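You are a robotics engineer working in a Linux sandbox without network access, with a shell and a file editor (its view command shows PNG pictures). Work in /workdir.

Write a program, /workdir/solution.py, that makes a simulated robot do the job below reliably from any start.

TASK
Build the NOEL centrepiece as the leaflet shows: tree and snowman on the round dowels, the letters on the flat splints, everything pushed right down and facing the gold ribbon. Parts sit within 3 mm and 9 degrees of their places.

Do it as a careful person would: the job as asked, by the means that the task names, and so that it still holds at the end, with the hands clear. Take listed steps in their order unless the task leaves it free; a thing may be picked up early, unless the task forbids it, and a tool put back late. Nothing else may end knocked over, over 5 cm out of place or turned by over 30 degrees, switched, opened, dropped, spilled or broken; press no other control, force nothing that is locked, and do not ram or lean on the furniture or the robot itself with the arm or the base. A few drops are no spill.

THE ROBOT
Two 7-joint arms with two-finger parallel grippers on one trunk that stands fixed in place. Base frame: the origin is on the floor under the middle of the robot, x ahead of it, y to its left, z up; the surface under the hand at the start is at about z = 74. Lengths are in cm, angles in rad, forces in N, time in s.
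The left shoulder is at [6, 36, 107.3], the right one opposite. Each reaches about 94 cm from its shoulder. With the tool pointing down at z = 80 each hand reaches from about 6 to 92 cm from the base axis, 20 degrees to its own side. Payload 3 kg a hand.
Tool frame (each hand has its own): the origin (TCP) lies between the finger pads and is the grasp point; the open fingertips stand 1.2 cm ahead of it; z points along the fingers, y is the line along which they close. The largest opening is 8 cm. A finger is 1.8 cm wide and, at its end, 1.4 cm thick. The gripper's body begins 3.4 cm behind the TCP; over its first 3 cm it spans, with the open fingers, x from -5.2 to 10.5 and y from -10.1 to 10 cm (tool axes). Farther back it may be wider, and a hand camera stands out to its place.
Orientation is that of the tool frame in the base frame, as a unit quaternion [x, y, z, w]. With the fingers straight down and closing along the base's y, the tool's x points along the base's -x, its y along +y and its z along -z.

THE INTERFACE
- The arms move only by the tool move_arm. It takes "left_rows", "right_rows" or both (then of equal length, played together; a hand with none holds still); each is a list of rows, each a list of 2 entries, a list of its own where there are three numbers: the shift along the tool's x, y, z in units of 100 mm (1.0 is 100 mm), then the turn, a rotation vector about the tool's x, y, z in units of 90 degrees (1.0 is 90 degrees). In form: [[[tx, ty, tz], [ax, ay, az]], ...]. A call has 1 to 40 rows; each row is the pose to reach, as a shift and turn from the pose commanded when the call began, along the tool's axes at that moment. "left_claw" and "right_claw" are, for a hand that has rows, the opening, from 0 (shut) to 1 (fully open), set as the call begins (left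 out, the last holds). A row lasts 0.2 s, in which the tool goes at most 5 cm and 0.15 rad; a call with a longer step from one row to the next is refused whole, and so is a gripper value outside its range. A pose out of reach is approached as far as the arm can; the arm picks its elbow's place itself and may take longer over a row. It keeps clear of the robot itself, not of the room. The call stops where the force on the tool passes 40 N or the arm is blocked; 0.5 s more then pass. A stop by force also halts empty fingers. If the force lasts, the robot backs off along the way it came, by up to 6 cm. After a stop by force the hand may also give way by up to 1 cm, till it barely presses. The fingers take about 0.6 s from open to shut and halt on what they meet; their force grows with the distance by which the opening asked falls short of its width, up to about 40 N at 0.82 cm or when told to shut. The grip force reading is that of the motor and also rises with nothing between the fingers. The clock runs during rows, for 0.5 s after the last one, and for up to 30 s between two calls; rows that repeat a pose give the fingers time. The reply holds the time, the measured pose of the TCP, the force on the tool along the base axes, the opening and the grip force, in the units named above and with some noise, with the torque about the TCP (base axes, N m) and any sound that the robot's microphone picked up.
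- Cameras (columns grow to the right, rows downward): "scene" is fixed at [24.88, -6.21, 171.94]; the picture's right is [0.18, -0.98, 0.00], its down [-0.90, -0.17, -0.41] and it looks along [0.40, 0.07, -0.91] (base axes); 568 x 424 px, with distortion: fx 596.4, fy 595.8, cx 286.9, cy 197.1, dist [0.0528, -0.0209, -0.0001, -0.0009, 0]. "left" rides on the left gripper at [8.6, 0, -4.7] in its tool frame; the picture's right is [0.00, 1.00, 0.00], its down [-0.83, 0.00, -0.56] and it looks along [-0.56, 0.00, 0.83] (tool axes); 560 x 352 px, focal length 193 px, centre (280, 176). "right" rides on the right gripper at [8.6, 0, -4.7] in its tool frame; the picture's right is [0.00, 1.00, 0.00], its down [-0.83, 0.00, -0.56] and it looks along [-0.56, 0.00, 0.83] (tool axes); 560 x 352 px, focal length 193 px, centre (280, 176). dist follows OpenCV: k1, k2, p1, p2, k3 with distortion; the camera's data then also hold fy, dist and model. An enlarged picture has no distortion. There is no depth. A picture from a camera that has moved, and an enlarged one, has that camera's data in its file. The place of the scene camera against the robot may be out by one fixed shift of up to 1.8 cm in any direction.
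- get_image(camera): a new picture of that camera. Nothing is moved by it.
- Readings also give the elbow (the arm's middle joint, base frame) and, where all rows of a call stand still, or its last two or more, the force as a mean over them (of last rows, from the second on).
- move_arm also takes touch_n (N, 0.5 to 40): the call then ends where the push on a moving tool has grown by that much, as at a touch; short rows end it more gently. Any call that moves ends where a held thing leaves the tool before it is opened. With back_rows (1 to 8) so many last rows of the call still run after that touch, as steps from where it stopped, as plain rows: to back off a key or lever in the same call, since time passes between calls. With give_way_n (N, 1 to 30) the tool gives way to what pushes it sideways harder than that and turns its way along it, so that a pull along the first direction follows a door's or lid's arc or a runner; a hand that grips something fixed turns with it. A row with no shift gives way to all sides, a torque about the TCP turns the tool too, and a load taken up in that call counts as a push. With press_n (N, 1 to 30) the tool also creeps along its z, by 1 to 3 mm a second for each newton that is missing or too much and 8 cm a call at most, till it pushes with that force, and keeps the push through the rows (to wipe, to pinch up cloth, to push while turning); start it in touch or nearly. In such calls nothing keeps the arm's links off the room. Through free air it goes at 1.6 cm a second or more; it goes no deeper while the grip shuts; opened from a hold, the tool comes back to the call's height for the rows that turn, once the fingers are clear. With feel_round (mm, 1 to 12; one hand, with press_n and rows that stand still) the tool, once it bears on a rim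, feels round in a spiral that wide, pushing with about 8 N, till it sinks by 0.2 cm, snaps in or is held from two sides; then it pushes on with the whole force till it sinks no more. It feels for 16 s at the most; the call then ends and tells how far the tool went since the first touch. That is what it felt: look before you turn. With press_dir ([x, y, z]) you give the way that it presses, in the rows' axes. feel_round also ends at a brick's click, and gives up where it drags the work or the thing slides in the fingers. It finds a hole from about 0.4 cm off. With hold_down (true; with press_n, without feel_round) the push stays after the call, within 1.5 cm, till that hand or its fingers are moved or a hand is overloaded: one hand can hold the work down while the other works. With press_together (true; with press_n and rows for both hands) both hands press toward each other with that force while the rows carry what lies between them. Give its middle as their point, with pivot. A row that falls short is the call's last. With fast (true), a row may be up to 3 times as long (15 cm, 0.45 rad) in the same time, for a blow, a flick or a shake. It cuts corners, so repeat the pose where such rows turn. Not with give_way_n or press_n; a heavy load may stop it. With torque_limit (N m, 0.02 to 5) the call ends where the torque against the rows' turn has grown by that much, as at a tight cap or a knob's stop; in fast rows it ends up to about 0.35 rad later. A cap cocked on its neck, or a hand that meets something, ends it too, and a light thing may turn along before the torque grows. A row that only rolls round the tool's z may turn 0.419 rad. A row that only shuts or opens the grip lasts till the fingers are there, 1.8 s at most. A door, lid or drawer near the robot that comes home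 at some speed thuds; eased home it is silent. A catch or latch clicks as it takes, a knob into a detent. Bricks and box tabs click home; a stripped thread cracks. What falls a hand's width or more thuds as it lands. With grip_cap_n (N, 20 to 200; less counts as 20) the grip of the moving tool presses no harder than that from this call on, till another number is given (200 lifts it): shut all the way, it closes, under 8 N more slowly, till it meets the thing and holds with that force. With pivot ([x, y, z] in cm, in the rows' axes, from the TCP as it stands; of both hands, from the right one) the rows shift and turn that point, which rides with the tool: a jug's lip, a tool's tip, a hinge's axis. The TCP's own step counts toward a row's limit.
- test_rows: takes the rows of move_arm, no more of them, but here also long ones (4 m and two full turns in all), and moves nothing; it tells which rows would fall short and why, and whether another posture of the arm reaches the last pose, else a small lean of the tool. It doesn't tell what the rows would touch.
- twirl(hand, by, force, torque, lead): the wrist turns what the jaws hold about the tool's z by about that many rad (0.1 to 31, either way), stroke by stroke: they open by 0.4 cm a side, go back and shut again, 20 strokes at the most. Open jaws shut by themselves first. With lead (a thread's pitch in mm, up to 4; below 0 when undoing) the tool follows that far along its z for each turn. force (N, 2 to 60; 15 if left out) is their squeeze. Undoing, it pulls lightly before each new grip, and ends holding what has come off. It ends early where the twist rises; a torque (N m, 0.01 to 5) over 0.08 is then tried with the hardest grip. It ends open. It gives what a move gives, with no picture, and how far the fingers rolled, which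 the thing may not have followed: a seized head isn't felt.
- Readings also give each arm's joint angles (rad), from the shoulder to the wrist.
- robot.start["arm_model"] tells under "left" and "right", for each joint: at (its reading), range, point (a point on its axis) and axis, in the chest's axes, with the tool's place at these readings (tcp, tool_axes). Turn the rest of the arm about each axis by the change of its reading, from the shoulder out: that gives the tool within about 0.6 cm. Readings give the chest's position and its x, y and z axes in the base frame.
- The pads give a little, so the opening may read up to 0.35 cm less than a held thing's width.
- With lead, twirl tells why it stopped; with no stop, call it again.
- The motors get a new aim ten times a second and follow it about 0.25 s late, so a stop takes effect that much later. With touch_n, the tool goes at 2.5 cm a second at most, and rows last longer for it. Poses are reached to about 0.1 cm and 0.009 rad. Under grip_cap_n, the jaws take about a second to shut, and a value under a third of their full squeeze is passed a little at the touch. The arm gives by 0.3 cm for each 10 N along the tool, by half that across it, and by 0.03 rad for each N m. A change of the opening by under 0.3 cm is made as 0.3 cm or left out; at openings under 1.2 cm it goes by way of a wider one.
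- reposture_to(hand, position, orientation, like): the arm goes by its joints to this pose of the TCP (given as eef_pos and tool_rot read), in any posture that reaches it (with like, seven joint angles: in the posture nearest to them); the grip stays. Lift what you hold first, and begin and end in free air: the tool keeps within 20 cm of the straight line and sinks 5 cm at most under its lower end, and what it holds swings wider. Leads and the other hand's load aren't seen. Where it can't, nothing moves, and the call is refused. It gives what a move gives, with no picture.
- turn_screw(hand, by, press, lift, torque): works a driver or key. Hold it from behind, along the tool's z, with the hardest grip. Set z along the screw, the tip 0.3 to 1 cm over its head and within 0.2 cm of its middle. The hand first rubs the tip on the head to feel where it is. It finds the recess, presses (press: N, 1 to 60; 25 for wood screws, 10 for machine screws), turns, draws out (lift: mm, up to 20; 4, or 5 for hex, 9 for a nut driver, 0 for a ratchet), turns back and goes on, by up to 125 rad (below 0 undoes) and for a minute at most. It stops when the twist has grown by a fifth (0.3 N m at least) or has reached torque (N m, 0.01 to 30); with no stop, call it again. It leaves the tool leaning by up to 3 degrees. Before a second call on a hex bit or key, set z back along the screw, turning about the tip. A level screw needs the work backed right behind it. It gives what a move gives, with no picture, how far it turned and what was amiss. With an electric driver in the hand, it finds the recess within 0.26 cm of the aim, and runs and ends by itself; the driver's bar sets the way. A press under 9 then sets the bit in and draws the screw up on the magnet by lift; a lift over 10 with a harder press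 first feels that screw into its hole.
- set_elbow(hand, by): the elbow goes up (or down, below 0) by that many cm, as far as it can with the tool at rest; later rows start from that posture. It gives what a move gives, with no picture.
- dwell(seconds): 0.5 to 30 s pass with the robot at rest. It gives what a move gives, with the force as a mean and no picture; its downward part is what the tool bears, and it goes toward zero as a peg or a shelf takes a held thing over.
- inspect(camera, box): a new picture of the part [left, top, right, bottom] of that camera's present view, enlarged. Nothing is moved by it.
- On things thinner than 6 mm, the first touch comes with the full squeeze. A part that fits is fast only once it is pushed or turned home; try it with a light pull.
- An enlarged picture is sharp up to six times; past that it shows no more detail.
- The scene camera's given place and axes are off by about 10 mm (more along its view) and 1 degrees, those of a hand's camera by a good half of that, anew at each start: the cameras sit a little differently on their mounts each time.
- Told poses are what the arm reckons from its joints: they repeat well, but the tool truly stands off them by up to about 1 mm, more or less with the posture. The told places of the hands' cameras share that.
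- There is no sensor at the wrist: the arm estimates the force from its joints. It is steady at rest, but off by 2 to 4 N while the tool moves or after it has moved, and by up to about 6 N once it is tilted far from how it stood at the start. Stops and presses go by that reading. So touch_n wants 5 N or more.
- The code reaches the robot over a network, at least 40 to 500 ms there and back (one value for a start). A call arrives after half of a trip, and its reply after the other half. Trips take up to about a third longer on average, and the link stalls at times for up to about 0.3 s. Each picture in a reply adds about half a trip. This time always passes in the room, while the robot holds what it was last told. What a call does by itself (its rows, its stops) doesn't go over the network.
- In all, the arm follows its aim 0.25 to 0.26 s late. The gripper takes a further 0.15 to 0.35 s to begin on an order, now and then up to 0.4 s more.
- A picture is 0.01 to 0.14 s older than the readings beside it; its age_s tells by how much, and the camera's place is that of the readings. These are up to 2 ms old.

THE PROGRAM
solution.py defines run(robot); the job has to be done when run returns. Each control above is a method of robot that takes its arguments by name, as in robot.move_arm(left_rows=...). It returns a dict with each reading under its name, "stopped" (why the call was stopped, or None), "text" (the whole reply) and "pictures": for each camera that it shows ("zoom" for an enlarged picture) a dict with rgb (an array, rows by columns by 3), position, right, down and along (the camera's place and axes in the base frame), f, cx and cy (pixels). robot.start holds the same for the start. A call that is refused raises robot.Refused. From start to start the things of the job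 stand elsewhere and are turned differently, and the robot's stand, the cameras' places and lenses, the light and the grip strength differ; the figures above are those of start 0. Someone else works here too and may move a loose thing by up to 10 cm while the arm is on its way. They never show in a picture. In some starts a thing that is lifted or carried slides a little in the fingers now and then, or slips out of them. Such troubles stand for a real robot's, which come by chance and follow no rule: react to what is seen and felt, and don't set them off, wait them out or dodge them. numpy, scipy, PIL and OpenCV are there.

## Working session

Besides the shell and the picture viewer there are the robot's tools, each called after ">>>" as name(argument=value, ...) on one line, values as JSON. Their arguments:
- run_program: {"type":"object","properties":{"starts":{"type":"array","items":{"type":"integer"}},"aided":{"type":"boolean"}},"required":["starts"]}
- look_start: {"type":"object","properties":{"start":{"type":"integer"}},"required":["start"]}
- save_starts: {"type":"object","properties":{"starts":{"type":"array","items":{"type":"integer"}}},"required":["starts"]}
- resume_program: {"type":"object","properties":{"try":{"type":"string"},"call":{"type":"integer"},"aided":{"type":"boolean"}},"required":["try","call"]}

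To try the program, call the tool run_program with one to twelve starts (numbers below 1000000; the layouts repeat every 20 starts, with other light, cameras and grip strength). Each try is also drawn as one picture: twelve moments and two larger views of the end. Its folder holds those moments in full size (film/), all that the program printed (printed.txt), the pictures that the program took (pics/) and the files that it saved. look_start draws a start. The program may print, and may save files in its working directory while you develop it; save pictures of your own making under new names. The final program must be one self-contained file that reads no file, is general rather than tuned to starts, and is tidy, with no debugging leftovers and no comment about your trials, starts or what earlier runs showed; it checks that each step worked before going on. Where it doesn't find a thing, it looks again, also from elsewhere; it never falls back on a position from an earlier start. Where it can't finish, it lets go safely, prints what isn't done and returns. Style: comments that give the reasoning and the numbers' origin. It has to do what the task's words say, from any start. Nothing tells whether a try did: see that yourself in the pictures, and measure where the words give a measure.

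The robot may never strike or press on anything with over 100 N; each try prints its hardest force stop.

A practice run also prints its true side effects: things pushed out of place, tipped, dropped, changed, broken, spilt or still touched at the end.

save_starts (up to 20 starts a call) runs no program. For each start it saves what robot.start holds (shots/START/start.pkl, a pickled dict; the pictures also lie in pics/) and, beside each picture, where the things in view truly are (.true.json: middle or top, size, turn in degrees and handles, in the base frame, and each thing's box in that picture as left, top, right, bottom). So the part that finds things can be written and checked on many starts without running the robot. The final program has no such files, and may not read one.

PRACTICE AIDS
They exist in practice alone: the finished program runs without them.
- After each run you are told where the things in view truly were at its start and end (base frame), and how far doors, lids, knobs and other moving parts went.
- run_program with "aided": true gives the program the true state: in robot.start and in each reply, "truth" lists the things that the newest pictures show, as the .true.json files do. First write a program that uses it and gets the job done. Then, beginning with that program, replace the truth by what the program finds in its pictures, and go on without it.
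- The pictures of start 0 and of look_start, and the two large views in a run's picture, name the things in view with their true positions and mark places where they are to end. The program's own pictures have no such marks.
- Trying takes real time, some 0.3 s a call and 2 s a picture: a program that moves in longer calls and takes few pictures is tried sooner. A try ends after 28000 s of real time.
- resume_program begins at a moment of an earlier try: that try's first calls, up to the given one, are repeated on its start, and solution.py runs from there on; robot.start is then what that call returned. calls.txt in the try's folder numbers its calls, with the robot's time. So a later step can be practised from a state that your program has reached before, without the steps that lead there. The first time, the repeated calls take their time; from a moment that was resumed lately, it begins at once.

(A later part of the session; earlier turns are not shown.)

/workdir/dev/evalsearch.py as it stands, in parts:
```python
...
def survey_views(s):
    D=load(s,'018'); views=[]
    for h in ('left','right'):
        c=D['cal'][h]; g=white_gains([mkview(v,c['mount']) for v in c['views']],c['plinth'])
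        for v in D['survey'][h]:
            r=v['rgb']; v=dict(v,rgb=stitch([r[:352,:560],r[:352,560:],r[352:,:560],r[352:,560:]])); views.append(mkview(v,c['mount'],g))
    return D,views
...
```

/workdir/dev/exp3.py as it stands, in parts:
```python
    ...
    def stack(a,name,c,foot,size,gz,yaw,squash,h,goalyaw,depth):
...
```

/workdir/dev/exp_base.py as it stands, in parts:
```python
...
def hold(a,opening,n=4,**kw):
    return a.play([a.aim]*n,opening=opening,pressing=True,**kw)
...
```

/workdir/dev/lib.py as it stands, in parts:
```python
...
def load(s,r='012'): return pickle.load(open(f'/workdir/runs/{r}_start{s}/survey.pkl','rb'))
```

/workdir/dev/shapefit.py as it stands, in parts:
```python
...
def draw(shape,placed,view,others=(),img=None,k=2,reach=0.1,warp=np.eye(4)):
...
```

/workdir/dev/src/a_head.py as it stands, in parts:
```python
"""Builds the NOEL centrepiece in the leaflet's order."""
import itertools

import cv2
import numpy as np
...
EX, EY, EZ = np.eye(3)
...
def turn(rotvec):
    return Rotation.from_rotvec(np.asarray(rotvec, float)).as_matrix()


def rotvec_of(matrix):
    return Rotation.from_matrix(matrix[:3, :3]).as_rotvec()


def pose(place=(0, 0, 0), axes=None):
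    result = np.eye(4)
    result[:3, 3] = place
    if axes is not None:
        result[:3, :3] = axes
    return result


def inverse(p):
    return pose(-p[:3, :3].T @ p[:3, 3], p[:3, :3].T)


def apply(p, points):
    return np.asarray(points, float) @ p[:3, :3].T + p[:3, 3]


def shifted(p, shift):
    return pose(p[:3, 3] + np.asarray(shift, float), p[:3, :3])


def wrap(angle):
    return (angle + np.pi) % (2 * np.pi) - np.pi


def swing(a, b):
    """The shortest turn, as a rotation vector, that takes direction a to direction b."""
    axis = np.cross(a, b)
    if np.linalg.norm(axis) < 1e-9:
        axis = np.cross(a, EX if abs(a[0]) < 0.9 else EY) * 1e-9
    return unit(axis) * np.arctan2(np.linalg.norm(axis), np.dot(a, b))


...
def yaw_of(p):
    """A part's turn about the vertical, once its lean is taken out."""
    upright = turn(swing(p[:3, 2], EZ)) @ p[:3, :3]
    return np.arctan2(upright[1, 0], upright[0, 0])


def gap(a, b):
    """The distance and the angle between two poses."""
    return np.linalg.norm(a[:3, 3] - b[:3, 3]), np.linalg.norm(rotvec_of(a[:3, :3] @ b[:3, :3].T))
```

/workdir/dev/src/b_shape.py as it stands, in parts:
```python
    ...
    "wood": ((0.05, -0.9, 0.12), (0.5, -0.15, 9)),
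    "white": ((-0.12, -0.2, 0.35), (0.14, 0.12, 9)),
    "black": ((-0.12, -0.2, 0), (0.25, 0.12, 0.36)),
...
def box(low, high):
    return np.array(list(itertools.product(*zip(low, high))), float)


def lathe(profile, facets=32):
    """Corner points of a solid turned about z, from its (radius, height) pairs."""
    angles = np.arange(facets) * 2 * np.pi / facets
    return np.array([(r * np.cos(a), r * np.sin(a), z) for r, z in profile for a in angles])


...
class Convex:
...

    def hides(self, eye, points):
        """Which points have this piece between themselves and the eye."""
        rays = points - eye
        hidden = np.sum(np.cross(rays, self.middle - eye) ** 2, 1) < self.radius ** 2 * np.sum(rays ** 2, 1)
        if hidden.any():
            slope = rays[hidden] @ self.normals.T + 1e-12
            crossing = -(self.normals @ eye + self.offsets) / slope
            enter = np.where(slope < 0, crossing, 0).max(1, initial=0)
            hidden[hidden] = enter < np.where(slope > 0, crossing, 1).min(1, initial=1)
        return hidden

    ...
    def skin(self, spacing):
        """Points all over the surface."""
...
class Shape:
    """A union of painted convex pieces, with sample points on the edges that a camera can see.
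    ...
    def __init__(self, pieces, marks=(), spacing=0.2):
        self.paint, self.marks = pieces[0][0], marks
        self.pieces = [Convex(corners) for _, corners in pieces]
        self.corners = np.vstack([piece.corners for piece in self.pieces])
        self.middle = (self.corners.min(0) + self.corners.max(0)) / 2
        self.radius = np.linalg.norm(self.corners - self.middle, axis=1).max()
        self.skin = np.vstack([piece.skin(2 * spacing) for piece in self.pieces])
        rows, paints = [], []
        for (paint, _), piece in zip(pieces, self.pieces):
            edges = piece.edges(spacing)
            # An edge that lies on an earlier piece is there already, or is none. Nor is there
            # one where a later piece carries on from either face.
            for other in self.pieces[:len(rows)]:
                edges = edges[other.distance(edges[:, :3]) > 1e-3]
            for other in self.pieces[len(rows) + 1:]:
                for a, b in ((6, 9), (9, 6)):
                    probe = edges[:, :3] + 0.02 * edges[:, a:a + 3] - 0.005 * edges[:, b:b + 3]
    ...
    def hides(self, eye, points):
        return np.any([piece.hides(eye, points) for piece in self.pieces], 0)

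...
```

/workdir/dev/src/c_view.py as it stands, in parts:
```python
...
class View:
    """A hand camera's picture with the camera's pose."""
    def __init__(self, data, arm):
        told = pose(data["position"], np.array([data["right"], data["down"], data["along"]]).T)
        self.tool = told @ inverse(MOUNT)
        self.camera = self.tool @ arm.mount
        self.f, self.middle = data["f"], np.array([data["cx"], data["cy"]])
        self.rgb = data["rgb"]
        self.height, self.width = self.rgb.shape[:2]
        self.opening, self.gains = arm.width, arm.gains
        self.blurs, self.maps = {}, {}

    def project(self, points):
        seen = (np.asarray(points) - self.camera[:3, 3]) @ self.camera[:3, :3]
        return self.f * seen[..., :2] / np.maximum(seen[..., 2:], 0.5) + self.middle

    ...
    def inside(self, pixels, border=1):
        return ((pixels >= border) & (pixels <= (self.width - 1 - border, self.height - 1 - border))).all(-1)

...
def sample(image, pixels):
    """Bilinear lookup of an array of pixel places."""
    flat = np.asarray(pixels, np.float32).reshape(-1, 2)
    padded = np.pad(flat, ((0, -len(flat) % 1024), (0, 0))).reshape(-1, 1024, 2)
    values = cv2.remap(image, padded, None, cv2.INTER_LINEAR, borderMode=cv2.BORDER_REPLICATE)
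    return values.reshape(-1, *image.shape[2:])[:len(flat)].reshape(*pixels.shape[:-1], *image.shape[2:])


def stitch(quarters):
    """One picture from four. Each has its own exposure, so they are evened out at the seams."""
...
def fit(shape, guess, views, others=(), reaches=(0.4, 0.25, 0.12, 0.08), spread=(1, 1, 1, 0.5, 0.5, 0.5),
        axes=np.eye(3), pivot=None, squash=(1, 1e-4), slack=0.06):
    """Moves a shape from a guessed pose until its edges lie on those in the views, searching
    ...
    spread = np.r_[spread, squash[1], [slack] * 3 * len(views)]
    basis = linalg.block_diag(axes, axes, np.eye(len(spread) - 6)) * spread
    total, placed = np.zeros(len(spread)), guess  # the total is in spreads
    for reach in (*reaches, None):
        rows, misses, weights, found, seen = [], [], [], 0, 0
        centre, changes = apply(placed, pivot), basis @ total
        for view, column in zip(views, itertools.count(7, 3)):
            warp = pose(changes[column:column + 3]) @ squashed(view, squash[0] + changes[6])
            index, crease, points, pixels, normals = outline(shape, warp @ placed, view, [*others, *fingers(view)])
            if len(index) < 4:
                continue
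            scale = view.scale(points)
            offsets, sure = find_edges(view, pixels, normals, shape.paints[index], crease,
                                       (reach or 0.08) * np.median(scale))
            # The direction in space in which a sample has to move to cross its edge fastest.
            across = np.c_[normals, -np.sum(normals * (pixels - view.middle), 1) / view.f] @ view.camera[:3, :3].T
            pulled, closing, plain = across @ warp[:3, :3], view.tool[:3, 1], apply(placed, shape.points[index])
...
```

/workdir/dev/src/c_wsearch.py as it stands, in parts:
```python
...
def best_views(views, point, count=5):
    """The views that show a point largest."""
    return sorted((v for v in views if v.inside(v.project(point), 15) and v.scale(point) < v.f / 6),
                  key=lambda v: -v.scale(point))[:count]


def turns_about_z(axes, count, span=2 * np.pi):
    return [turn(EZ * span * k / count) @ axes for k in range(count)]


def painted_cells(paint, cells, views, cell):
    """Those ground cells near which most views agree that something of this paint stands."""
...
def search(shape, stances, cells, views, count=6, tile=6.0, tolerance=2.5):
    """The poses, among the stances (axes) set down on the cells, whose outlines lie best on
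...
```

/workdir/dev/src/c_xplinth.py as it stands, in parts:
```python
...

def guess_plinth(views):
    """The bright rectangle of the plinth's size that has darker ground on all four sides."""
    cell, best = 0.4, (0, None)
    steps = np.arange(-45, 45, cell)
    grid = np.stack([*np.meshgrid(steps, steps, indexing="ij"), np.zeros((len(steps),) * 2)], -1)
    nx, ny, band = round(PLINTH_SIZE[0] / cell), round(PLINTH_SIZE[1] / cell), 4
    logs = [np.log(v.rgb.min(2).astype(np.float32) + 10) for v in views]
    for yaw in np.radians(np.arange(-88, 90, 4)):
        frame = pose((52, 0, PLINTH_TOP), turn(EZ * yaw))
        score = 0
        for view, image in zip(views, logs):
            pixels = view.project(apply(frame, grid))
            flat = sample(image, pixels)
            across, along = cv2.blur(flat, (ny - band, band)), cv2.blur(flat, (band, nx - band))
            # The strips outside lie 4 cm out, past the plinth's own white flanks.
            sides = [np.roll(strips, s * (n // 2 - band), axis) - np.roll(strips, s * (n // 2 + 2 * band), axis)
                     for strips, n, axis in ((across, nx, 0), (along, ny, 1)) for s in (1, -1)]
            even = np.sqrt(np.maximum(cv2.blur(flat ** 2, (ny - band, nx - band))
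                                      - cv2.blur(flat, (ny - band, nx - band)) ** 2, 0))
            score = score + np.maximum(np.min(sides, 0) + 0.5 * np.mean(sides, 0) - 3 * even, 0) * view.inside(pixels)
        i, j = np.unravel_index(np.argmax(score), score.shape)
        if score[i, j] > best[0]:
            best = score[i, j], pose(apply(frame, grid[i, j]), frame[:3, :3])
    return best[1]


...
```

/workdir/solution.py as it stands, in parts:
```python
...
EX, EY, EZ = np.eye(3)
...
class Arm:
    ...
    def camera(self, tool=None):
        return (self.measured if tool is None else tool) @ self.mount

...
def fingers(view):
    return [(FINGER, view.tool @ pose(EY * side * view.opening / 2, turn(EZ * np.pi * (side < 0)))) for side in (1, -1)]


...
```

```bash
cd /workdir/dev; cat hook_survey.py lib.py evalsearch.py; sed -n 1,200p shapefit.py; cat exp_base.py
```

```text
import pickle
np.set_printoptions(precision=3,suppress=True,linewidth=200)
def viewpoint(target, yaw, back, height):
    tool = tool_pose((0, 0, 0), yaw)
    return shifted(tool, target + turn(EZ*yaw)@(-back,0,height) - tool[:3, :3] @ MOUNT[:3, 3])
def run(robot):
    arms=[]
    arms+=[Arm(robot,'left',arms),Arm(robot,'right',arms)]
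    L,R=arms
    D=dict(over=[],cal={},survey={},truth=[],told={})
    def pack(v): return dict(tool=v.tool,f=v.f,middle=v.middle,rgb=v.rgb,opening=v.opening)
    class Spy:
        def __getattr__(s,k):
            f=getattr(robot,k)
            def g(**kw):
                r=f(**kw)
                if 'truth' in r: D['truth']+=r['truth']
                return r
            return g
    for a in arms: a.robot=Spy()
    views=[]
    for a in arms:
        p=a.aim[:3,3]
        a.move(tool_pose((p[0],p[1],112)),tool_pose((36,24*a.side,112)),settle=1)
    for a in arms:
        views.append(a.picture()); D['over'].append(pack(views[-1]))
    plinth=guess_plinth(views)
    for a,b in ((L,R),(R,L)):
        b.move(tool_pose((36,44*b.side,112)))
        views=[];pix=[]
        box=np.array([[x,y,0] for x in(-6.7,6.7) for y in (-13.3,13.3)])
        for x,yy,h,y,pt in [(-8,9,17,0,0),(0,5,17,1.2,0),(3,0,16,0,0.3),(-1,-9,16,-0.2,0),(-7,0,16,0,-0.35),(0,-5,17,-1.3,0),(2,0,17,-2.9,0)]:
            why=a.move(tool_pose(apply(plinth,(x,yy*a.side,h)),y*a.side,EY*pt),settle=2)
            if why: print(why,a.reply['text'][-200:])
            v=a.picture(apply(plinth,box)); views.append(v); pix.append(match_holes(v,plinth)[0])
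        mount,pl,miss=calibrate(views,pix,plinth)
        print(a.name,[int(np.isfinite(p[:,0]).sum()) for p in pix],pl[:3,3],'miss %.3f'%miss)
        D['cal'][a.name]=dict(views=[pack(v) for v in views],pix=pix,mount=mount,plinth=pl)
        a.mount=mount; S=D['survey'][a.name]=[]
        c=apply(pl,(4,23*a.side,-2.8))
        a.move(shifted(a.aim,(0,0,6)))
        for y in (-3.0,-1.55,0,1.4):
            why=a.move(viewpoint(c,y*a.side,14,30),settle=1)
            if why: print(y,why,a.reply['text'][-200:])
            S.append(pack(a.panorama()))
        a.move(tool_pose((36,44*a.side,112)))
    pickle.dump(D,open('survey.pkl','wb'))
import sys,glob,pickle
G={}
for f in sorted(glob.glob('/workdir/dev/src/*.py')): exec(compile(open(f).read(),f,'exec'),globals())
np.set_printoptions(precision=3,suppress=True,linewidth=200)
class FakeArm:
    def __init__(s,mount,width=8,gains=None): s.mount=mount; s.width=width; s.gains=np.ones(3) if gains is None else gains
def mkview(d,mount,gains=None):
    cam=d['tool']@MOUNT
    return View(dict(position=cam[:3,3],right=cam[:3,0],down=cam[:3,1],along=cam[:3,2],f=d['f'],cx=d['middle'][0],cy=d['middle'][1],rgb=d['rgb']),FakeArm(mount,d['opening'],gains))
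STARTS=(0,2,4,7,10,11,15,19)
def load(s,r='012'): return pickle.load(open(f'/workdir/runs/{r}_start{s}/survey.pkl','rb'))
import sys,time; sys.path.insert(0,'/workdir/dev')
from shapefit import *
def survey_views(s):
    D=load(s,'018'); views=[]
    for h in ('left','right'):
        c=D['cal'][h]; g=white_gains([mkview(v,c['mount']) for v in c['views']],c['plinth'])
        for v in D['survey'][h]:
            r=v['rgb']; v=dict(v,rgb=stitch([r[:352,:560],r[:352,560:],r[352:,:560],r[352:,560:]])); views.append(mkview(v,c['mount'],g))
    return D,views
if __name__=='__main__':
  for s in map(int,sys.argv[1:]):
    D,views=survey_views(s); P=D['cal']['left']['plinth']; T={t['name']:t for t in D['truth']}
    cell=0.3
    g=np.stack(np.meshgrid(np.arange(-18,32,cell),np.arange(-46,46,cell),indexing='ij'),-1).reshape(-1,2)
    out=np.max(np.abs(g-(3,0))-(15,38),1); pl=np.max(np.abs(g)-(6.2,12.8),1)
    cells=apply(P,np.vstack([np.c_[g,0*out-2.8][(out<1)&(pl>0)],np.c_[g,0*out-3.7][out>-1]]))
    I=np.eye(3); tilted=[I]+turns_about_z(turn(EX*0.42),8)
    for n,sh,st in [('largest green tree tier',TIERS[0],tilted),('large green tree tier',TIERS[1],tilted),('small green tree tier',TIERS[2],tilted),('smallest green tree tier',TIERS[3],tilted),('gold tree star',STAR,turns_about_z(I,12,np.pi)),('snowman body',BODY,[I]),('snowman head',HEAD,[I]),('black snowman hat',HAT,tilted),
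        ('red letter n',LETTER_N,turns_about_z(I,30)),('red letter o',LETTER_O,turns_about_z(I,15,np.pi)),('red letter e',LETTER_E,turns_about_z(I,30)),('red letter l',LETTER_L,turns_about_z(I,30))]:
        t0=time.time(); c=painted_cells(sh.paint,cells,views,cell); cand=search(sh,st,c,views); t1=time.time()
        R=[]
        for X in cand:
            vs=best_views(views,apply(X,sh.middle)); X,sc,seen=fit(sh,X,vs,spread=(.5,.5,.5,.2,.2,.2))
            R.append((sc,X,vs))
        order=np.argsort([-r[0] for r in R]); t=T.get(n)
        sc,X,vs=R[order[0]]
        if sh.paint=='white': X=turn_ball(sh,X,vs); X,sc,_=fit(sh,X,vs,reaches=(.25,.15,.1),spread=(.2,.2,.2,.1,.1,.1))
        m=apply(X,sh.middle)
        rivals=[r[0] for r in R if np.linalg.norm(apply(r[1],sh.middle)-m)>1 or (sh.paint=='red' and sh is not LETTER_O and gap(r[1],X)[1]>1)]
        print(s,n[-16:].ljust(16),'rank',order[0],'%.2f'%sc,'rival %.2f'%max(rivals,default=0),'err',(m-t['centre']).round(1) if t else m.round(1),'dyaw %4.0f tilt %2.0f/%s'%(np.degrees(wrap(yaw_of(X)-np.radians(t['yaw']+90))) if t else 0,np.degrees(tilt_of(X)),t and t['tilt']),'t %.1f %.1f'%(t1-t0,time.time()-t1))
import sys; sys.path.insert(0,'/workdir/dev')
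from lib import *
from PIL import Image
def white_gains(views,plinth):
    pts=apply(plinth,np.array([[x,y,0] for x in np.linspace(-2.5,5,6) for y in (-11,-9.5,-5,-3,-1,1,3,5,9.5,11)]))
    c=np.vstack([sample(v.rgb.astype(np.float32),v.project(pts))[v.inside(v.project(pts))] for v in views])
    c=c[c.max(1)<250] if (c.max(1)<250).sum()>20 else c
    return 1/(np.median(c/c.mean(1)[:,None],0)*np.median(c.mean(1)))
def draw(shape,placed,view,others=(),img=None,k=2,reach=0.1,warp=np.eye(4)):
    if img is None: img=cv2.resize(view.rgb,None,fx=k,fy=k,interpolation=cv2.INTER_CUBIC)
    index,crease,points,pixels,normals=outline(shape,warp@placed,view,[*others,*fingers(view)])
    if len(index)<2: return img
    off,sure=find_edges(view,pixels,normals,shape.paints[index],crease,reach*np.median(view.scale(points)))
    for p,n,o,s,c in zip(pixels,normals,off,sure,crease):
        q=lambda p:tuple(int(round(x)) for x in ((p+0.5)*k-0.5)*16)
        cv2.circle(img,q(p),16,(0,255,255) if s>0.5 else (255,0,255),-1,cv2.LINE_AA,4)
        if s>0.5 and abs(o)>0.7: cv2.line(img,q(p),q(p+n*o),(255,255,0),1,cv2.LINE_AA,4)
    return img
def rings():
    D=load(4); Rg=pickle.load(open('/workdir/runs/017_start4/rings.pkl','rb')); out={}
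    for n,vs in Rg.items():
        h='right' if n in('body','head','hat','N','O','E','L') else 'left'
        c=D['cal'][h]; g=white_gains([mkview(v,c['mount']) for v in c['views']],c['plinth'])
        out[n]=[mkview(v,c['mount'],g) for v in vs]
    return out,D
def residual_rows(shape,placed,views,others=(),reach=0.1):
    out=[]
    for v in views:
        index,crease,points,pixels,normals=outline(shape,placed,v,[*others,*fingers(v)])
        if len(index)<4: out.append(None); continue
        sc=v.scale(points); off,sure=find_edges(v,pixels,normals,shape.paints[index],crease,reach*np.median(sc))
        out.append((index,crease,pixels+normals*off[:,None],normals,sure,sc))
    return out
def fit_params(make,p0,guess,views,others=(),spread=(1,1,1,.3,.3,.3),iters=(0.25,0.15,0.1,0.08,0.08),shifts=True):
    """alternates; derivative of samples by nearest neighbour among same-facing samples"""
    from scipy.spatial import cKDTree
    p=np.array(p0,float); placed=guess
    placed,sc,_=fit(make(*p),placed,views,others,reaches=(.5,.4,.25,.15),spread=spread)
    for reach in iters:
        S=make(*p); key=lambda s:np.c_[s.points,(s.first+s.second)*0.7,s.marked*3]
        rows=residual_rows(S,placed,views,others,reach)
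        dP=[]
        for i in range(len(p)):
            q=p.copy(); q[i]+=0.004; S2=make(*q); j=cKDTree(key(S2)).query(key(S))[1]
            d=(S2.points[j]-S.points); d-=S.tangents*np.sum(d*S.tangents,1)[:,None]; d/=0.004; d[np.linalg.norm(d,axis=1)>4]=0; dP.append(d)
        dP=np.array(dP); c=apply(placed,S.middle); n=len(p)
        def res(x):
            X=pose(c+x[n:n+3],turn(x[n+3:n+6]))@pose(-c)@placed; P=S.points+np.tensordot(x[:n],dP,1); r=[x[:n]/0.3,x[n:n+6]/np.array(spread),x[n+6:]/0.02]
            for k,(v,row) in enumerate(zip(views,rows)):
                if row is None: continue
                index,crease,tgt,nr,sure,sc=row
                r.append(np.sum((v.project(apply(X,P[index])+x[n+6+3*k:n+9+3*k])-tgt)*nr,1)/sc*sure/0.015)
            return np.concatenate(r)
        x=least_squares(res,np.zeros(n+6+3*len(views)),loss='cauchy').x
        p+=x[:n]; placed=pose(c+x[n:n+3],turn(x[n+3:n+6]))@pose(-c)@placed
    placed,sc,_=fit(make(*p),placed,views,others,reaches=(.1,.08),spread=spread)
    return p,placed,sc
import pickle
np.set_printoptions(precision=2,suppress=True,linewidth=200)
TR=[]
def setup(robot,start):
    arms=[]
    arms+=[Arm(robot,'left',arms),Arm(robot,'right',arms)]
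    class Spy:
        def __getattr__(s,k):
            f=getattr(robot,k)
            def g(**kw):
                r=f(**kw)
                if r.get('truth'): TR[:]=r['truth']
                return r
            return g
    D=pickle.load(open(f'/workdir/runs/012_start{start}/survey.pkl','rb'))
    for a in arms:
        a.robot=Spy(); a.mount=D['cal'][a.name]['mount']; a.plinth=D['cal'][a.name]['plinth']
    return arms,D
def tru(word):
    return [t for t in TR if word in t['name']]
def show(word):
    for t in tru(word): print('   ',t['name'][-12:],t['centre'],'yaw',t['yaw'],'tilt',t['tilt'],t['foot_top_z'])
def near(p,r=3):
    return np.array(p)+r*np.array([[1,1,1],[-1,-1,-1],[1,-1,1],[-1,1,-1],[1,1,-1],[-1,-1,1]])
def st(a,tag=''):
    print(tag,'z',a.measured[2,3].round(2),'lag',(a.measured[:3,3]-a.aim[:3,3]).round(2),'F',a.force,'w',a.width,'sq',a.squeeze,a.reply.get('heard') or '')
def hold(a,opening,n=4,**kw):
    return a.play([a.aim]*n,opening=opening,pressing=True,**kw)
def up(a,z):
    p=a.aim.copy(); p[2,3]=z; return a.move(p)
def down(a,dz,step=0.2,**kw):
    n=int(np.ceil(abs(dz)/step)); p=a.aim
    return a.play([shifted(p,(0,0,-dz*(i+1)/n)) for i in range(n)],pressing=True,**kw)
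```

```bash
cd /workdir; ls start0/pics shots 2>/dev/null | head -50; ls runs/018_start0 runs/018_start0/* | head -60; cat runs/018_start0/printed.txt | head -40; cat runs/018_start0/calls.txt | head -30
```

```text
shots:
0
1
10
11
12
13
14
15
16
17
18
19
2
3
4
5
6
7
8
9

start0/pics:
000_left.json
000_left.png
000_right.json
000_right.png
000_scene.json
000_scene.png
runs/018_start0/calls.txt
runs/018_start0/film.png
runs/018_start0/printed.txt
runs/018_start0/solution.py
runs/018_start0/survey.pkl

runs/018_start0:
calls.txt
film
film.png
pics
printed.txt
solution.py
survey.pkl

runs/018_start0/film:
00_0s.png
01_5s.png
02_17s.png
03_25s.png
04_31s.png
05_45s.png
06_51s.png
07_63s.png
08_69s.png
09_74s.png
10_88s.png
11_92s.png

runs/018_start0/pics:
000_left.json
000_left.png
000_right.json
000_right.png
000_scene.json
000_scene.png
004_left.json
004_left.png
005_right.json
005_right.png
009_zoom.json
009_zoom.png
011_zoom.json
011_zoom.png
014_zoom.json
014_zoom.png
016_zoom.json
016_zoom.png
018_zoom.json
018_zoom.png
021_zoom.json
021_zoom.png
023_zoom.json
023_zoom.png
027_zoom.json
027_zoom.png
028_zoom.json
028_zoom.png
029_zoom.json
029_zoom.png
left [6, 5, 6, 6, 6, 5, 6] [60.93  -4.892 77.63 ] miss 0.021
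right [6, 5, 6, 6, 6, 5, 6] [60.738 -4.893 77.738] miss 0.022
1 2.8 s move_arm
2 5.5 s move_arm
3 5.6 s get_image
4 5.8 s get_image
5 7.8 s move_arm
6 10.5 s move_arm
7 10.6 s inspect
8 13.7 s move_arm
9 13.8 s inspect
10 17.4 s move_arm
11 17.5 s inspect
12 19.4 s move_arm
13 19.5 s inspect
14 21.6 s move_arm
15 21.8 s inspect
16 25.5 s move_arm
17 25.6 s inspect
18 29.3 s move_arm
19 29.5 s inspect
20 30.6 s move_arm
21 33.0 s move_arm
22 33.1 s inspect
23 33.3 s inspect
24 33.5 s inspect
25 33.7 s inspect
26 37.0 s move_arm
27 37.1 s inspect
28 37.3 s inspect
29 37.5 s inspect
30 37.7 s inspect
```

View /workdir/start0/pics/000_scene.png

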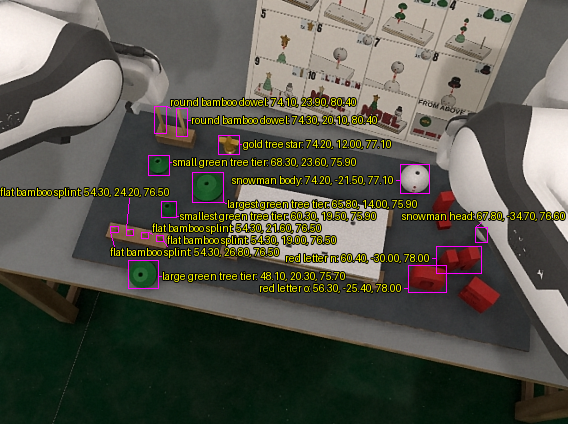

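```bash
cd /workdir/dev
python3 - <<'E'
import sys; sys.path.insert(0,'/workdir/dev')
from evalsearch import *
D,views=survey_views(0)
print(D['truth'][0]); print(sorted({t['name'] for t in D['truth']}))
print(D['over'][0].keys())
import cv2
im=np.vstack([np.hstack([cv2.resize(np.uint8(np.clip(v.rgb,0,255)),(420,264),interpolation=cv2.INTER_AREA) for v in views[k:k+4]]) for k in (0,4)])
cv2.imwrite('/tmp/a.png',im[...,::-1])
E
```

```text
{'name': 'round bamboo dowel', 'centre': [74.1, 23.9, 80.4], 'size': [0.6, 0.6, 10.9], 'yaw': -90.0, 'tilt': 2, 'foot_top_z': [74.9, 85.8]}
['black snowman hat', 'flat bamboo splint', 'gold tree star', 'large green tree tier', 'largest green tree tier', 'red letter n', 'red letter o', 'round bamboo dowel', 'small green tree tier', 'smallest green tree tier', 'snowman body', 'snowman head']
dict_keys(['tool', 'f', 'middle', 'rgb', 'opening'])
```

View /tmp/a.png

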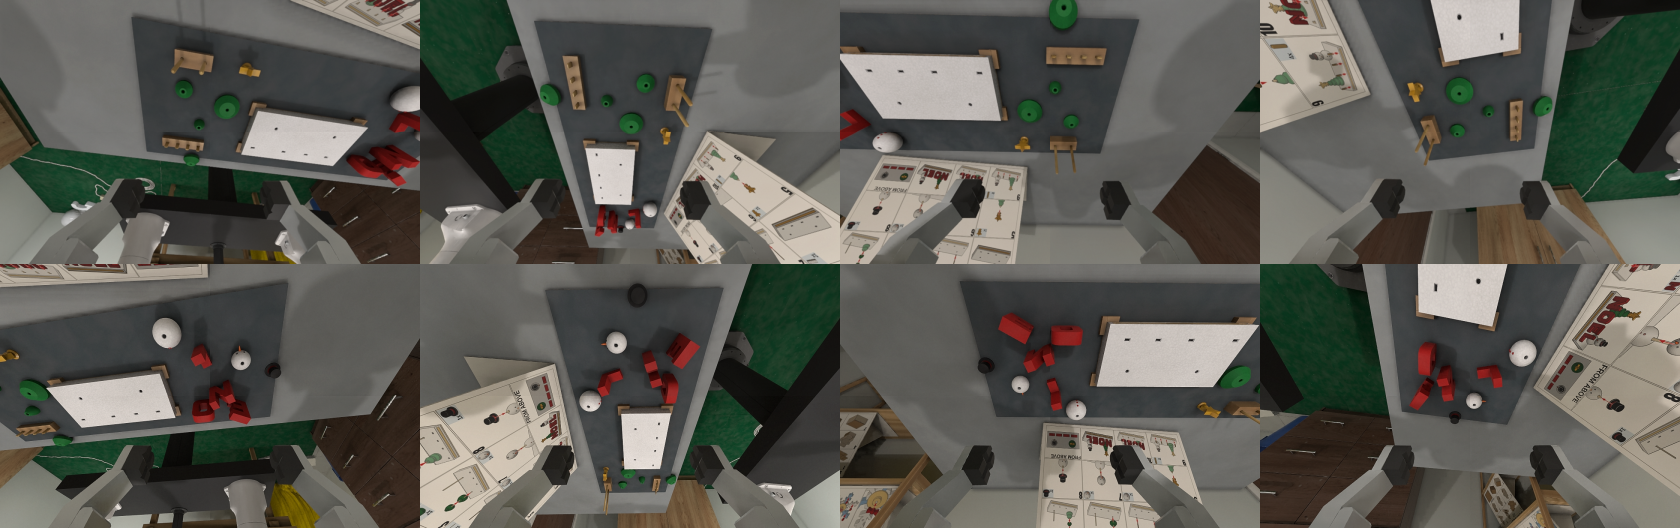

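```bash
cd /workdir/dev; cat > evalfix.py <<'E'
import sys,time; sys.path.insert(0,'/workdir/dev')
import lib
from evalsearch import *
LEAF=Shape([("cream",np.array([(x,y,z) for x,z in ((0,0),(15.3,26.5),(19.3,0)) for y in (-21,21)],float))],spacing=0.8)
DR=Shape([("wood",box((-1.3,-3.3,0),(1.3,3.3,2.4)))]); SR=Shape([("wood",box((-1.3,-5.2,0),(1.3,5.2,1.4)))])
for s in map(int,sys.argv[1:]):
    D,views=survey_views(s); P=D['cal']['left']['plinth']
    cell=0.3
    g=np.stack(np.meshgrid(np.arange(-18,32,cell),np.arange(-46,46,cell),indexing='ij'),-1).reshape(-1,2)
    out=np.max(np.abs(g-(3,0))-(15,38),1); pl=np.max(np.abs(g)-(6.2,12.8),1)
    cells=apply(P,np.vstack([np.c_[g,0*out-2.8][(out<1)&(pl>0)],np.c_[g,0*out-3.7][out>-1]]))
    for n,sh in (('drack',DR),('srack',SR)):
        t0=time.time(); c=painted_cells(sh.paint,cells,views,cell); cand=search(sh,turns_about_z(np.eye(3),18,np.pi),c,views)
        R=sorted([fit(sh,X,best_views(views,apply(X,sh.middle)),spread=(.5,.5,.5,.05,.05,.2))[:2] for X in cand],key=lambda r:-r[1])
        print(s,n,[((inverse(P)@X)[:3,3].round(1).tolist(),round(np.degrees(yaw_of(X))),round(sc,2)) for X,sc in R[:3]],'%.1f'%(time.time()-t0))
    g=np.stack(np.meshgrid(np.arange(25,42,.5),np.arange(-16,16,.5),indexing='ij'),-1).reshape(-1,2)
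    t0=time.time(); cand=search(LEAF,[turn(EZ*a) for a in np.radians(np.arange(-12,12.1,1.5))],apply(P,np.c_[g,0*g[:,0]-3.7]),views,tile=40)
    R=sorted([fit(LEAF,X,views,reaches=(1,.6,.3,.2),spread=(1,1,.1,.005,.005,.05),pivot=np.zeros(3))[:2] for X in cand],key=lambda r:-r[1])
    print(s,'leaf',[((inverse(P)@X)[:3,3].round(1).tolist(),round(np.degrees(yaw_of(X)),1),round(sc,2)) for X,sc in R[:4]],'%.1f'%(time.time()-t0))
    if s==0:
        im=np.vstack([np.hstack([cv2.resize(np.uint8(np.clip(draw(LEAF,R[0][0],v,k=1,reach=.2),0,255)),(560,352),interpolation=cv2.INTER_AREA) for v in views[k:k+2]]) for k in (1,5)])
        cv2.imwrite('/tmp/a.png',im[...,::-1])
E
sed -i 's/    "white": ((-0.12/    "cream": ((0.0, -0.4, 0.4), (0.2, -0.08, 9)),\n    "white": ((-0.12/' src/b_shape.py
python3 evalfix.py 0 1 3 11 14 17 2>&1 | sed 's/np.float64//g'
```

```text
0 drack [([13.3, 27.0, -2.8], 0, (0.91)), ([13.3, 27.0, -2.8], -180, (0.91)), ([-6.5, 29.6, -2.8], 0, (0.43))] 4.9
0 srack [([-6.5, 27.9, -2.7], 0, (0.83)), ([-6.5, 27.9, -2.7], -180, (0.82)), ([-6.5, 28.9, -2.7], 0, (0.61))] 3.6
0 leaf [([22.3, -4.0, -3.3], (-5.4), (0.69)), ([23.2, -3.3, -3.3], (-8.8), (0.39)), ([23.6, -5.2, -3.5], (-1.3), (0.28)), ([24.2, -4.9, -3.6], (1.9), (0.24))] 2.1
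1 drack [([13.3, 27.0, -2.9], 0, (0.92)), ([13.3, 27.0, -2.9], -180, (0.92)), ([-6.7, 26.0, -3.0], 0, (0.53))] 4.4
1 srack [([-6.6, 27.9, -2.9], 0, (0.86)), ([-6.6, 27.9, -2.9], 180, (0.86)), ([-6.6, 24.6, -2.8], 0, (0.52))] 3.1
1 leaf [([24.1, -5.1, -3.3], (12.0), (0.68)), ([24.9, -7.8, -3.7], (12.1), (0.38)), ([25.4, -4.4, -3.5], (7.6), (0.35)), ([27.7, -3.3, -3.4], (1.0), (0.25))] 2.0
3 drack [([13.3, 27.0, -2.7], -180, (0.91)), ([13.3, 27.0, -2.7], 0, (0.91)), ([-6.4, 26.0, -2.9], 0, (0.47))] 4.5
3 srack [([-6.5, 27.9, -2.8], 0, (0.79)), ([-6.5, 27.9, -2.8], 180, (0.79)), ([-6.6, 24.5, -2.8], 0, (0.45))] 3.4
3 leaf [([20.0, 4.4, -3.2], (-1.7), (0.71)), ([19.8, -6.5, -3.3], (-1.7), (0.42)), ([21.2, 4.2, -3.5], (1.5), (0.38)), ([22.1, 3.7, -3.4], (4.8), (0.3))] 2.0
11 drack [([13.3, 27.0, -2.8], -180, (0.91)), ([13.3, 27.0, -2.8], 0, (0.91)), ([-6.6, 26.0, -2.9], 0, (0.52))] 4.8
11 srack [([-6.6, 27.9, -2.8], 0, (0.85)), ([-6.6, 27.9, -2.9], 180, (0.83)), ([-6.5, 29.8, -2.8], 0, (0.58))] 3.5
11 leaf [([21.4, -6.3, -3.4], (-4.6), (0.72)), ([24.7, -6.6, -3.5], (-6.3), (0.36)), ([22.8, -5.5, -3.6], (-10.4), (0.34)), ([23.4, -7.4, -3.4], (3.0), (0.27))] 2.0
14 drack [([13.3, 27.0, -2.8], 0, (0.91)), ([13.3, 27.0, -2.8], 180, (0.91)), ([-6.6, 26.1, -2.9], 0, (0.47))] 5.1
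14 srack [([-6.6, 27.9, -2.7], 0, (0.8)), ([-6.6, 27.9, -2.7], 180, (0.8)), ([-6.6, 28.7, -2.8], 0, (0.62))] 3.6
14 leaf [([23.6, -6.5, -3.4], (11.8), (0.71)), ([24.6, -6.4, -3.5], (11.3), (0.58)), ([21.4, 4.1, -3.4], (11.7), (0.44)), ([24.5, -5.0, -3.5], (5.6), (0.32))] 2.1
17 drack [([13.3, 27.0, -2.7], 0, (0.92)), ([13.3, 27.0, -2.7], 180, (0.92)), ([-6.6, 26.0, -2.8], 0, (0.49))] 4.8
17 srack [([-6.6, 27.9, -2.8], 0, (0.81)), ([-6.6, 27.9, -2.8], 180, (0.79)), ([-6.5, 29.9, -2.7], 0, (0.51))] 3.5
17 leaf [([23.0, 0.2, -3.2], (1.2), (0.69)), ([25.6, 0.2, -3.6], (2.1), (0.41)), ([24.6, 0.1, -3.6], (5.4), (0.38)), ([24.5, 0.4, -3.6], (-3.3), (0.35))] 2.1
```

View /tmp/a.png

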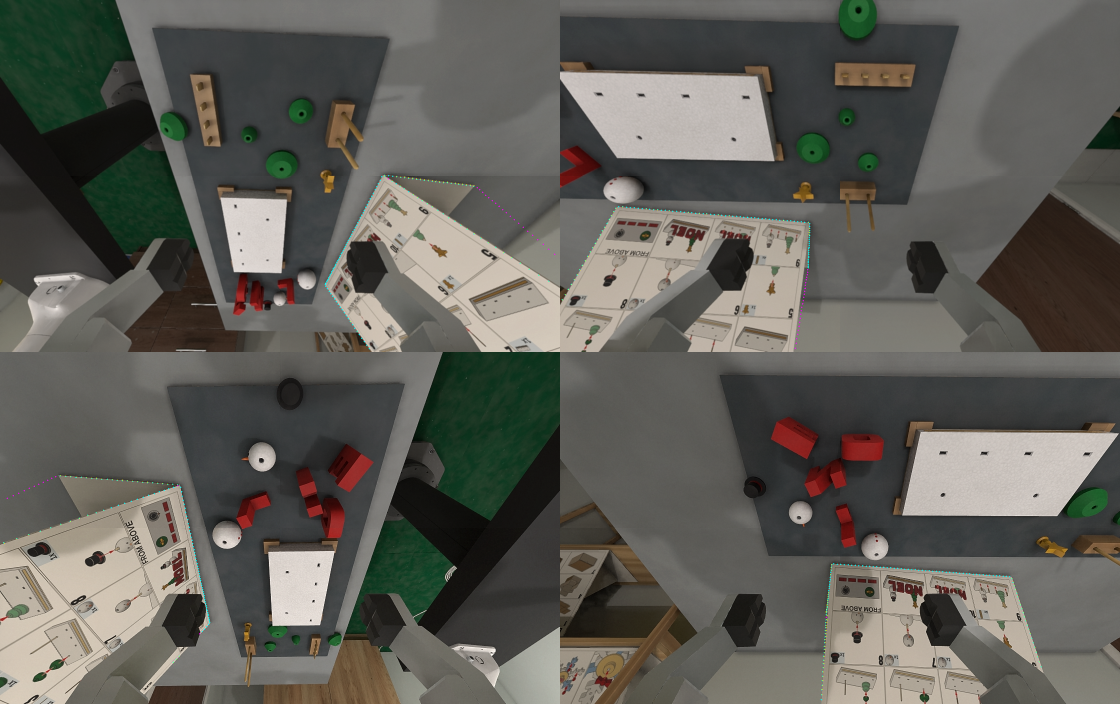

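```bash
cd /workdir/dev
python3 - <<'E'
import re
def sub(f,a,b,n=1):
    s=open(f).read(); assert a in s,(f,a); open(f,'w').write(s.replace(a,b) if n==0 else s.replace(a,b,n))
sub('src/a_head.py','import itertools\n','import itertools\nfrom collections import namedtuple\n')
sub('src/a_head.py','def wrap(angle):','''def at_height(p, z):
    return shifted(p, EZ * (z - p[2, 3]))


def wrap(angle):''')
sub('src/b_shape.py','''        self.skin = np.vstack([piece.skin(2 * spacing) for piece in self.pieces])
''','''        self.skin = np.vstack([piece.skin(2 * spacing) for piece in self.pieces])
        self.core = np.vstack([(piece.corners + piece.middle) / 2 for piece in self.pieces])
''')
sub('src/b_shape.py','''    def hides(self, eye, points):
        """Which points have this piece''','''    def hides(self, eye, points):
        """Which points have this piece''')
open('src/b_yparts.py','a').write('''
DOWEL_RACK = Shape([("wood", box((-1.3, -3.3, 0), (1.3, 3.3, 2.4)))])
SPLINT_RACK = Shape([("wood", box((-1.3, -5.2, 0), (1.3, 5.2, 1.4)))])
# The leaflet leans back on its props; its frame lies under the middle of its lower edge.
LEAFLET = Shape([("cream", np.array([(x, y, z) for x, z in ((0, 0.4), (15.3, 26.9), (19.3, 0), (0.7, 0))
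                                     for y in (-21, 21)]))], spacing=0.8)
''')
# views know the hand's load
sub('src/c_view.py','self.opening, self.gains = arm.width, arm.gains','self.opening, self.load, self.gains = arm.width, arm.load, arm.gains')
sub('src/c_view.py','[*others, *fingers(view)]','[*others, *in_the_way(view, shape)]')
sub('shapefit.py','*fingers(view)','*in_the_way(view,shape)'); sub('shapefit.py','*fingers(v)','*in_the_way(v,shape)')
sub('lib.py','s.width=width;','s.width=width; s.load=None;')
sub('src/c_xplinth.py','''

def guess_plinth''','''BOARD_TOP, TABLE_TOP = -2.8, -3.7
PLINTH = Shape([("white", box((-6.2, -12.8, BOARD_TOP), (6.2, 12.8, 0)))], spacing=0.5)
# The board, with the brackets that hold the plinth's corners.
BOARD = Shape([("dark", box((-12, -38, TABLE_TOP), (18, 38, BOARD_TOP)))]
              + [("wood", box((4.0 * s, 10.2 * t, BOARD_TOP), (7.2 * s, 13.8 * t, BOARD_TOP + 0.95)))
                 for s in (-1, 1) for t in (-1, 1)], spacing=1)


def guess_plinth''')
open('src/c_xplinth.py','a').write('''

def white_gains(views, plinth):
    """The factors that turn the plinth's top into (1, 1, 1), whatever the light and the camera."""
    points = apply(plinth, [(x, y, 0) for x in np.linspace(-2.5, 5, 6) for y in (-11, -9.5, -5, -3, -1, 1, 3, 5, 9.5, 11)])
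    colours = np.vstack([sample(np.float32(view.rgb), view.project(points))[view.inside(view.project(points))]
                         for view in views])
    unclipped = colours[colours.max(1) < 250]
    colours = unclipped if len(unclipped) > 20 else colours
    return 1 / (np.median(colours / colours.mean(1)[:, None], 0) * np.median(colours.mean(1)))
''')
E
cat > src/d_hand.py <<'E'
# ---------------------------------------------------------------- room for the hand

# One finger in the tool frame, its pad's face on y = 0: the tip, then the shank that flares out behind.
FINGER = Shape([("white", box((-0.92, -0.03, -0.9), (0.92, 1.48, 1.2))),
                ("white", np.vstack([box((-0.95, 0.6, -0.9), (0.95, 1.48, -0.89)),
                                     box((-1.1, 1.6, -3.6), (1.1, 2.8, -2.3))]))], spacing=0.15)
PAD_MIDDLE = 0.3  # ahead of the TCP
# The rest of the hand as it shows in the other hand's camera, grown by 2 mm: the palm's front and
# back, the box beside it, the camera's stalk, the camera and the wrist.
HAND_SKIN = np.vstack([Convex(corners).skin(spacing) for corners, spacing in (
    (box((-2.5, -10.4, -6), (2.5, 10.4, -3.2)), 0.5), (box((-3.2, -10.4, -11), (3.2, 10.4, -5.8)), 0.7),
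    (box((-5.4, -1.8, -8.2), (-2.5, 1.8, -4.4)), 0.5), (box((2, -0.9, -9.2), (8, 0.9, -4.8)), 0.5),
    (box((7.1, -2, -8.2), (11.5, 2, -3.4)), 0.5), (lathe([(5.7, -10.8), (7, -28)], 16), 1.0))])


def in_the_way(view, shape):
    """What the hand puts between its camera and a shape: its fingers and what they hold."""
    things = [(FINGER, pose(EY * side * view.opening / 2, turn(EZ * np.pi * (side < 0)))) for side in (1, -1)]
    if view.load and view.load.part.shape is not shape:
        things.append((view.load.part.shape, view.load.pose))
    return [(thing, view.tool @ where) for thing, where in things]


def hand_points(*openings):
    """Points all over the hand, with the fingers at each of the openings."""
    return np.vstack([HAND_SKIN] + [(FINGER.skin + EY * opening / 2) * (1, side, 1)
                                    for side in (1, -1) for opening in openings])


class Relief:
    """How high things stand over each cell of the table. The hand always comes and leaves straight
    down and up, so what is clear of this relief is clear on the way, too."""
    CELL, CORNER, SIZE = 0.125, np.array([10.0, -70.0]), np.array([880, 1120])

    def __init__(self, things, floor):
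        heights = np.full(self.SIZE, floor, np.float32)
        for shape, placed in things:
            for piece in shape.pieces:
                corners = self.cells(apply(placed, piece.corners))
                window = tuple(map(slice, corners.min(0), corners.max(0) + 1))
                places = np.moveaxis(np.mgrid[window], 0, -1) * self.CELL + self.CORNER - placed[:2, 3]
                normals = piece.normals @ placed[:3, :3].T
                slopes = np.where(np.abs(normals[:, 2]) < 1e-6, 1e-6, normals[:, 2])
                levels = placed[2, 3] - (places @ normals[:, :2].T + piece.offsets) / slopes
                top, bottom = levels[..., slopes > 0].min(-1), levels[..., slopes < 0].max(-1)
                heights[window] = np.maximum(heights[window], np.where(top > bottom, top, floor))
        self.grown = {0: heights}

    def cells(self, points):
        return np.clip(np.rint((points[..., :2] - self.CORNER) / self.CELL).astype(int), 0, self.SIZE - 1)

    def heights(self, points, berth=0):
        """The height of the highest thing within a berth of each point, seen from above."""
        if berth not in self.grown:
            size = 2 * round(berth / self.CELL) + 1
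            self.grown[berth] = cv2.dilate(self.grown[0], cv2.getStructuringElement(cv2.MORPH_ELLIPSE, (size, size)))
        return self.grown[berth][tuple(self.cells(points).T)]

    def rise(self, points, berth):
        """How far points have to be raised to be clear by a berth; below 0 if they are clear."""
        return (self.heights(points, berth) - points[:, 2]).max()
E
cat > src/d_arm.py <<'E'
# ---------------------------------------------------------------- the arms

DOWN = np.diag([-1.0, 1.0, -1.0])  # fingers straight down, closing along the base's y
# A hand camera in its tool frame, from the robot's data. Columns: right, down, along.
MOUNT = pose((8.58, 0, -4.63), np.array([[0, 1, 0], [-0.8268, 0, -0.5625], [-0.5625, 0, 0.8268]]).T)
CAMERA_F, CAMERA_SIZE = 193.4, (560, 352)
FULL_OPENING = 8.0

Load = namedtuple("Load", "part grip pose")  # what a hand holds, how, and its pose in the tool frame


class Mishap(Exception):
    """A step did not go as planned."""


def tool_pose(place, yaw=0.0, lean=(0, 0, 0)):
    """The tool pointing down, turned by yaw about the vertical, then leaned by a rotation vector."""
    return pose(place, turn(lean) @ turn(EZ * yaw) @ DOWN)


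def yaw_and_lean(tool):
    lean = swing(-EZ, tool[:3, 2])
    flat = turn(-lean) @ tool[:3, :3] @ DOWN
    return np.arctan2(flat[1, 0], flat[0, 0]), lean


class Arm:
    """One arm with its camera. Rows are relative to the commanded pose, which no reading
    gives, so that pose is tracked here as the aim."""

    def __init__(self, robot, name, both):
        self.robot, self.name, self.both = robot, name, both
        self.side = 1 if name == "left" else -1
        self.shoulder = np.array([6.0, 36.0 * self.side, 107.3])
        self.mount, self.gains = MOUNT, np.ones(3)  # the camera's true mount and white, once calibrated
        self.trim = np.eye(4)  # from the TCP's reading to the TCP that goes with the camera's told place
        self.load = None
        self.read(robot.start)
        self.aim = self.measured

    def read(self, reply):
        axes = Rotation.from_quat(reply[self.name + "_tool_rot"]).as_matrix()
        self.measured = pose(reply[self.name + "_eef_pos"], axes) @ self.trim
        self.force = np.array(reply[self.name + "_contact_force"])
        self.width = reply[self.name + "_gripper_width"]

    def wrist_yaw(self, tool):
        """The tool's yaw, unwrapped to what the last joint can reach, and the margin to that
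        joint's stops. The joint reads about the yaw less the bearing from the shoulder, and
        runs from -3.65 to 2.08 rad (mirrored in the two arms)."""
        away = tool[:3, 3] - self.shoulder
        middle = np.arctan2(away[1], away[0]) - self.side * 0.785
        off = wrap(yaw_and_lean(tool)[0] - middle)
        return middle + off, 2.86 - abs(off)

    def strain(self, tool):
        """A cost for nearing the wrist's stops or the end of the reach, and for leaning the tool.
        The wrist is 21 cm behind the TCP and gets up to 81 cm from the shoulder."""
        margin, lean = self.wrist_yaw(tool)[1], np.arccos(np.clip(-tool[2, 2], -1, 1))
        reach = np.linalg.norm(apply(tool, EZ * -21) - self.shoulder)
        if margin < 0.05 or reach > 80 or lean > 1.1:
            return np.inf
        return 2 * max(0.5 - margin, 0) + 0.02 * (3 - margin) + max(reach - 68, 36 - reach, 0) / 10 + 1.5 * lean ** 2

    def between(self, start, goals, step=4.0, turn_step=0.13):
        """Poses on straight lines from start through the goals, turning the way round that the wrist allows."""
        poses = []
        for a, b in zip([start, *goals], goals):
            ends = np.array([(*p[:3, 3], self.wrist_yaw(p)[0], *yaw_and_lean(p)[1]) for p in (a, b)])
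            change = ends[1] - ends[0]
            angle = abs(change[3]) + np.linalg.norm(change[4:])
            count = int(np.ceil(max(np.linalg.norm(change[:3]) / step, angle / turn_step, 1e-6)))
            poses += [tool_pose(v[:3], v[3], v[4:]) for v in np.linspace(*ends, count + 1)[1:]]
        return poses

    def rows(self, poses):
        back = inverse(self.aim)
        return {self.name + "_rows": [[list((back @ p)[:3, 3] / 10), list(rotvec_of(back @ p) / (np.pi / 2))]
                                      for p in poses]}

    def reaches(self, *goals):
        """Whether the arm can follow straight lines through the goals."""
        reply = self.robot.test_rows(**self.rows(self.between(self.aim, goals, 20, 0.7)))
        self.tested = reply
        return "short" not in reply["text"] or "no row" in reply["text"].lower()

    def play(self, poses, **options):
        """One call through the poses. Returns why it stopped, or None."""
        reply = self.robot.move_arm(**self.rows(poses), **options)
        why, self.aim = reply["stopped"], poses[-1]
        for arm in self.both:
            arm.read(reply)
            # After a stop both arms carry on from where they stand.
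            distance, angle = gap(arm.aim, arm.measured)
            if reply["stopped"] or distance > 0.6 or angle > 0.04:
                arm.aim = arm.measured
                why = why or ("the arm fell short" if arm is self else None)
        return why

    def attempt(self, *goals, step=4.0, **options):
        """Moves along straight lines through the goals. Returns why it stopped, or None."""
        poses = [*self.between(self.aim, goals, step), goals[-1]]  # the repeat lets it settle
        while poses:
            # A row's turn is a rotation vector from the call's first pose: keep it under half a turn.
            count = next((i for i, p in enumerate(poses[:40]) if gap(self.aim, p)[1] > 2.8), 40)
            why = self.play(poses[:count], **options)
            if why:
                return why
            poses = poses[count:]
        return None

    def move(self, *goals, **options):
        why = self.attempt(*goals, **options)
        if why:
            raise Mishap(why)

    def claw(self, opening, **options):
        """Sets the fingers and waits for them: they start up to 0.75 s late and take up to 1 s."""
        options[self.name + "_claw"] = float(np.clip(opening / FULL_OPENING, 0, 1))
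        self.play([self.aim] * 7, **options)

    def view(self, reply, camera):
        """The view in a reply. Hand and eye have to agree, so the readings are trimmed to it."""
        self.read(reply)
        view = View(reply["pictures"][camera], self)
        change = inverse(self.measured) @ view.tool
        self.trim, self.aim, self.measured = self.trim @ change, self.aim @ change, view.tool
        return view

    def picture(self, points=None):
        """A picture, enlarged to the given points if there are any."""
        if points is None:
            return self.view(self.robot.get_image(camera=self.name), self.name)
        seen = apply(inverse(self.measured @ self.mount), points)
        size = np.array(CAMERA_SIZE, float)
        pixels = np.clip(CAMERA_F * seen[:, :2] / np.maximum(seen[:, 2:], 1) + size / 2, 0, size)
        low, high = pixels.min(0), pixels.max(0)
        half = size / 2 * np.clip(((high - low) / size).max(), 1 / 6, 1)  # sharp up to six times
        middle = np.clip((low + high) / 2, half, size - half)
        window = [int(round(v)) for v in (*(middle - half), *(middle + half))]
        return self.view(self.robot.inspect(camera=self.name, box=window), "zoom")

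    def panorama(self):
        """The camera's whole view at twice the size, from its four quarters."""
        width, height = CAMERA_SIZE[0] // 2, CAMERA_SIZE[1] // 2
        quarters = [self.robot.inspect(camera=self.name, box=[x, y, x + width, y + height])["pictures"]["zoom"]
                    for y in (0, height) for x in (0, width)]
        return View({**quarters[0], "rgb": stitch([quarter["rgb"] for quarter in quarters])}, self)
E
cat > hook_t.py <<'E'
import time
def run(robot):
    np.set_printoptions(precision=2,suppress=True,linewidth=200)
    arms=[]; arms+=[Arm(robot,'left',arms),Arm(robot,'right',arms)]
    L,R=arms
    R.move(tool_pose((36,-44,112)))
    for goal in (tool_pose((50,10,90),0.3),tool_pose((70,-20,90),0),tool_pose((50,10,90),-3.9),tool_pose((30,10,85),0,EY*0.8)):
        r=robot.test_rows(**L.rows(L.between(L.aim,[goal],20,.7))); print({k:v for k,v in r.items() if k not in robot.start or k in('text','stopped')}); 
    r=robot.get_image(camera='left'); print(list(r))
    r=robot.inspect(camera='left',box=[100,100,300,250]); print(list(r))
E
./build.sh hook_t.py
```

```text
(no output)
```

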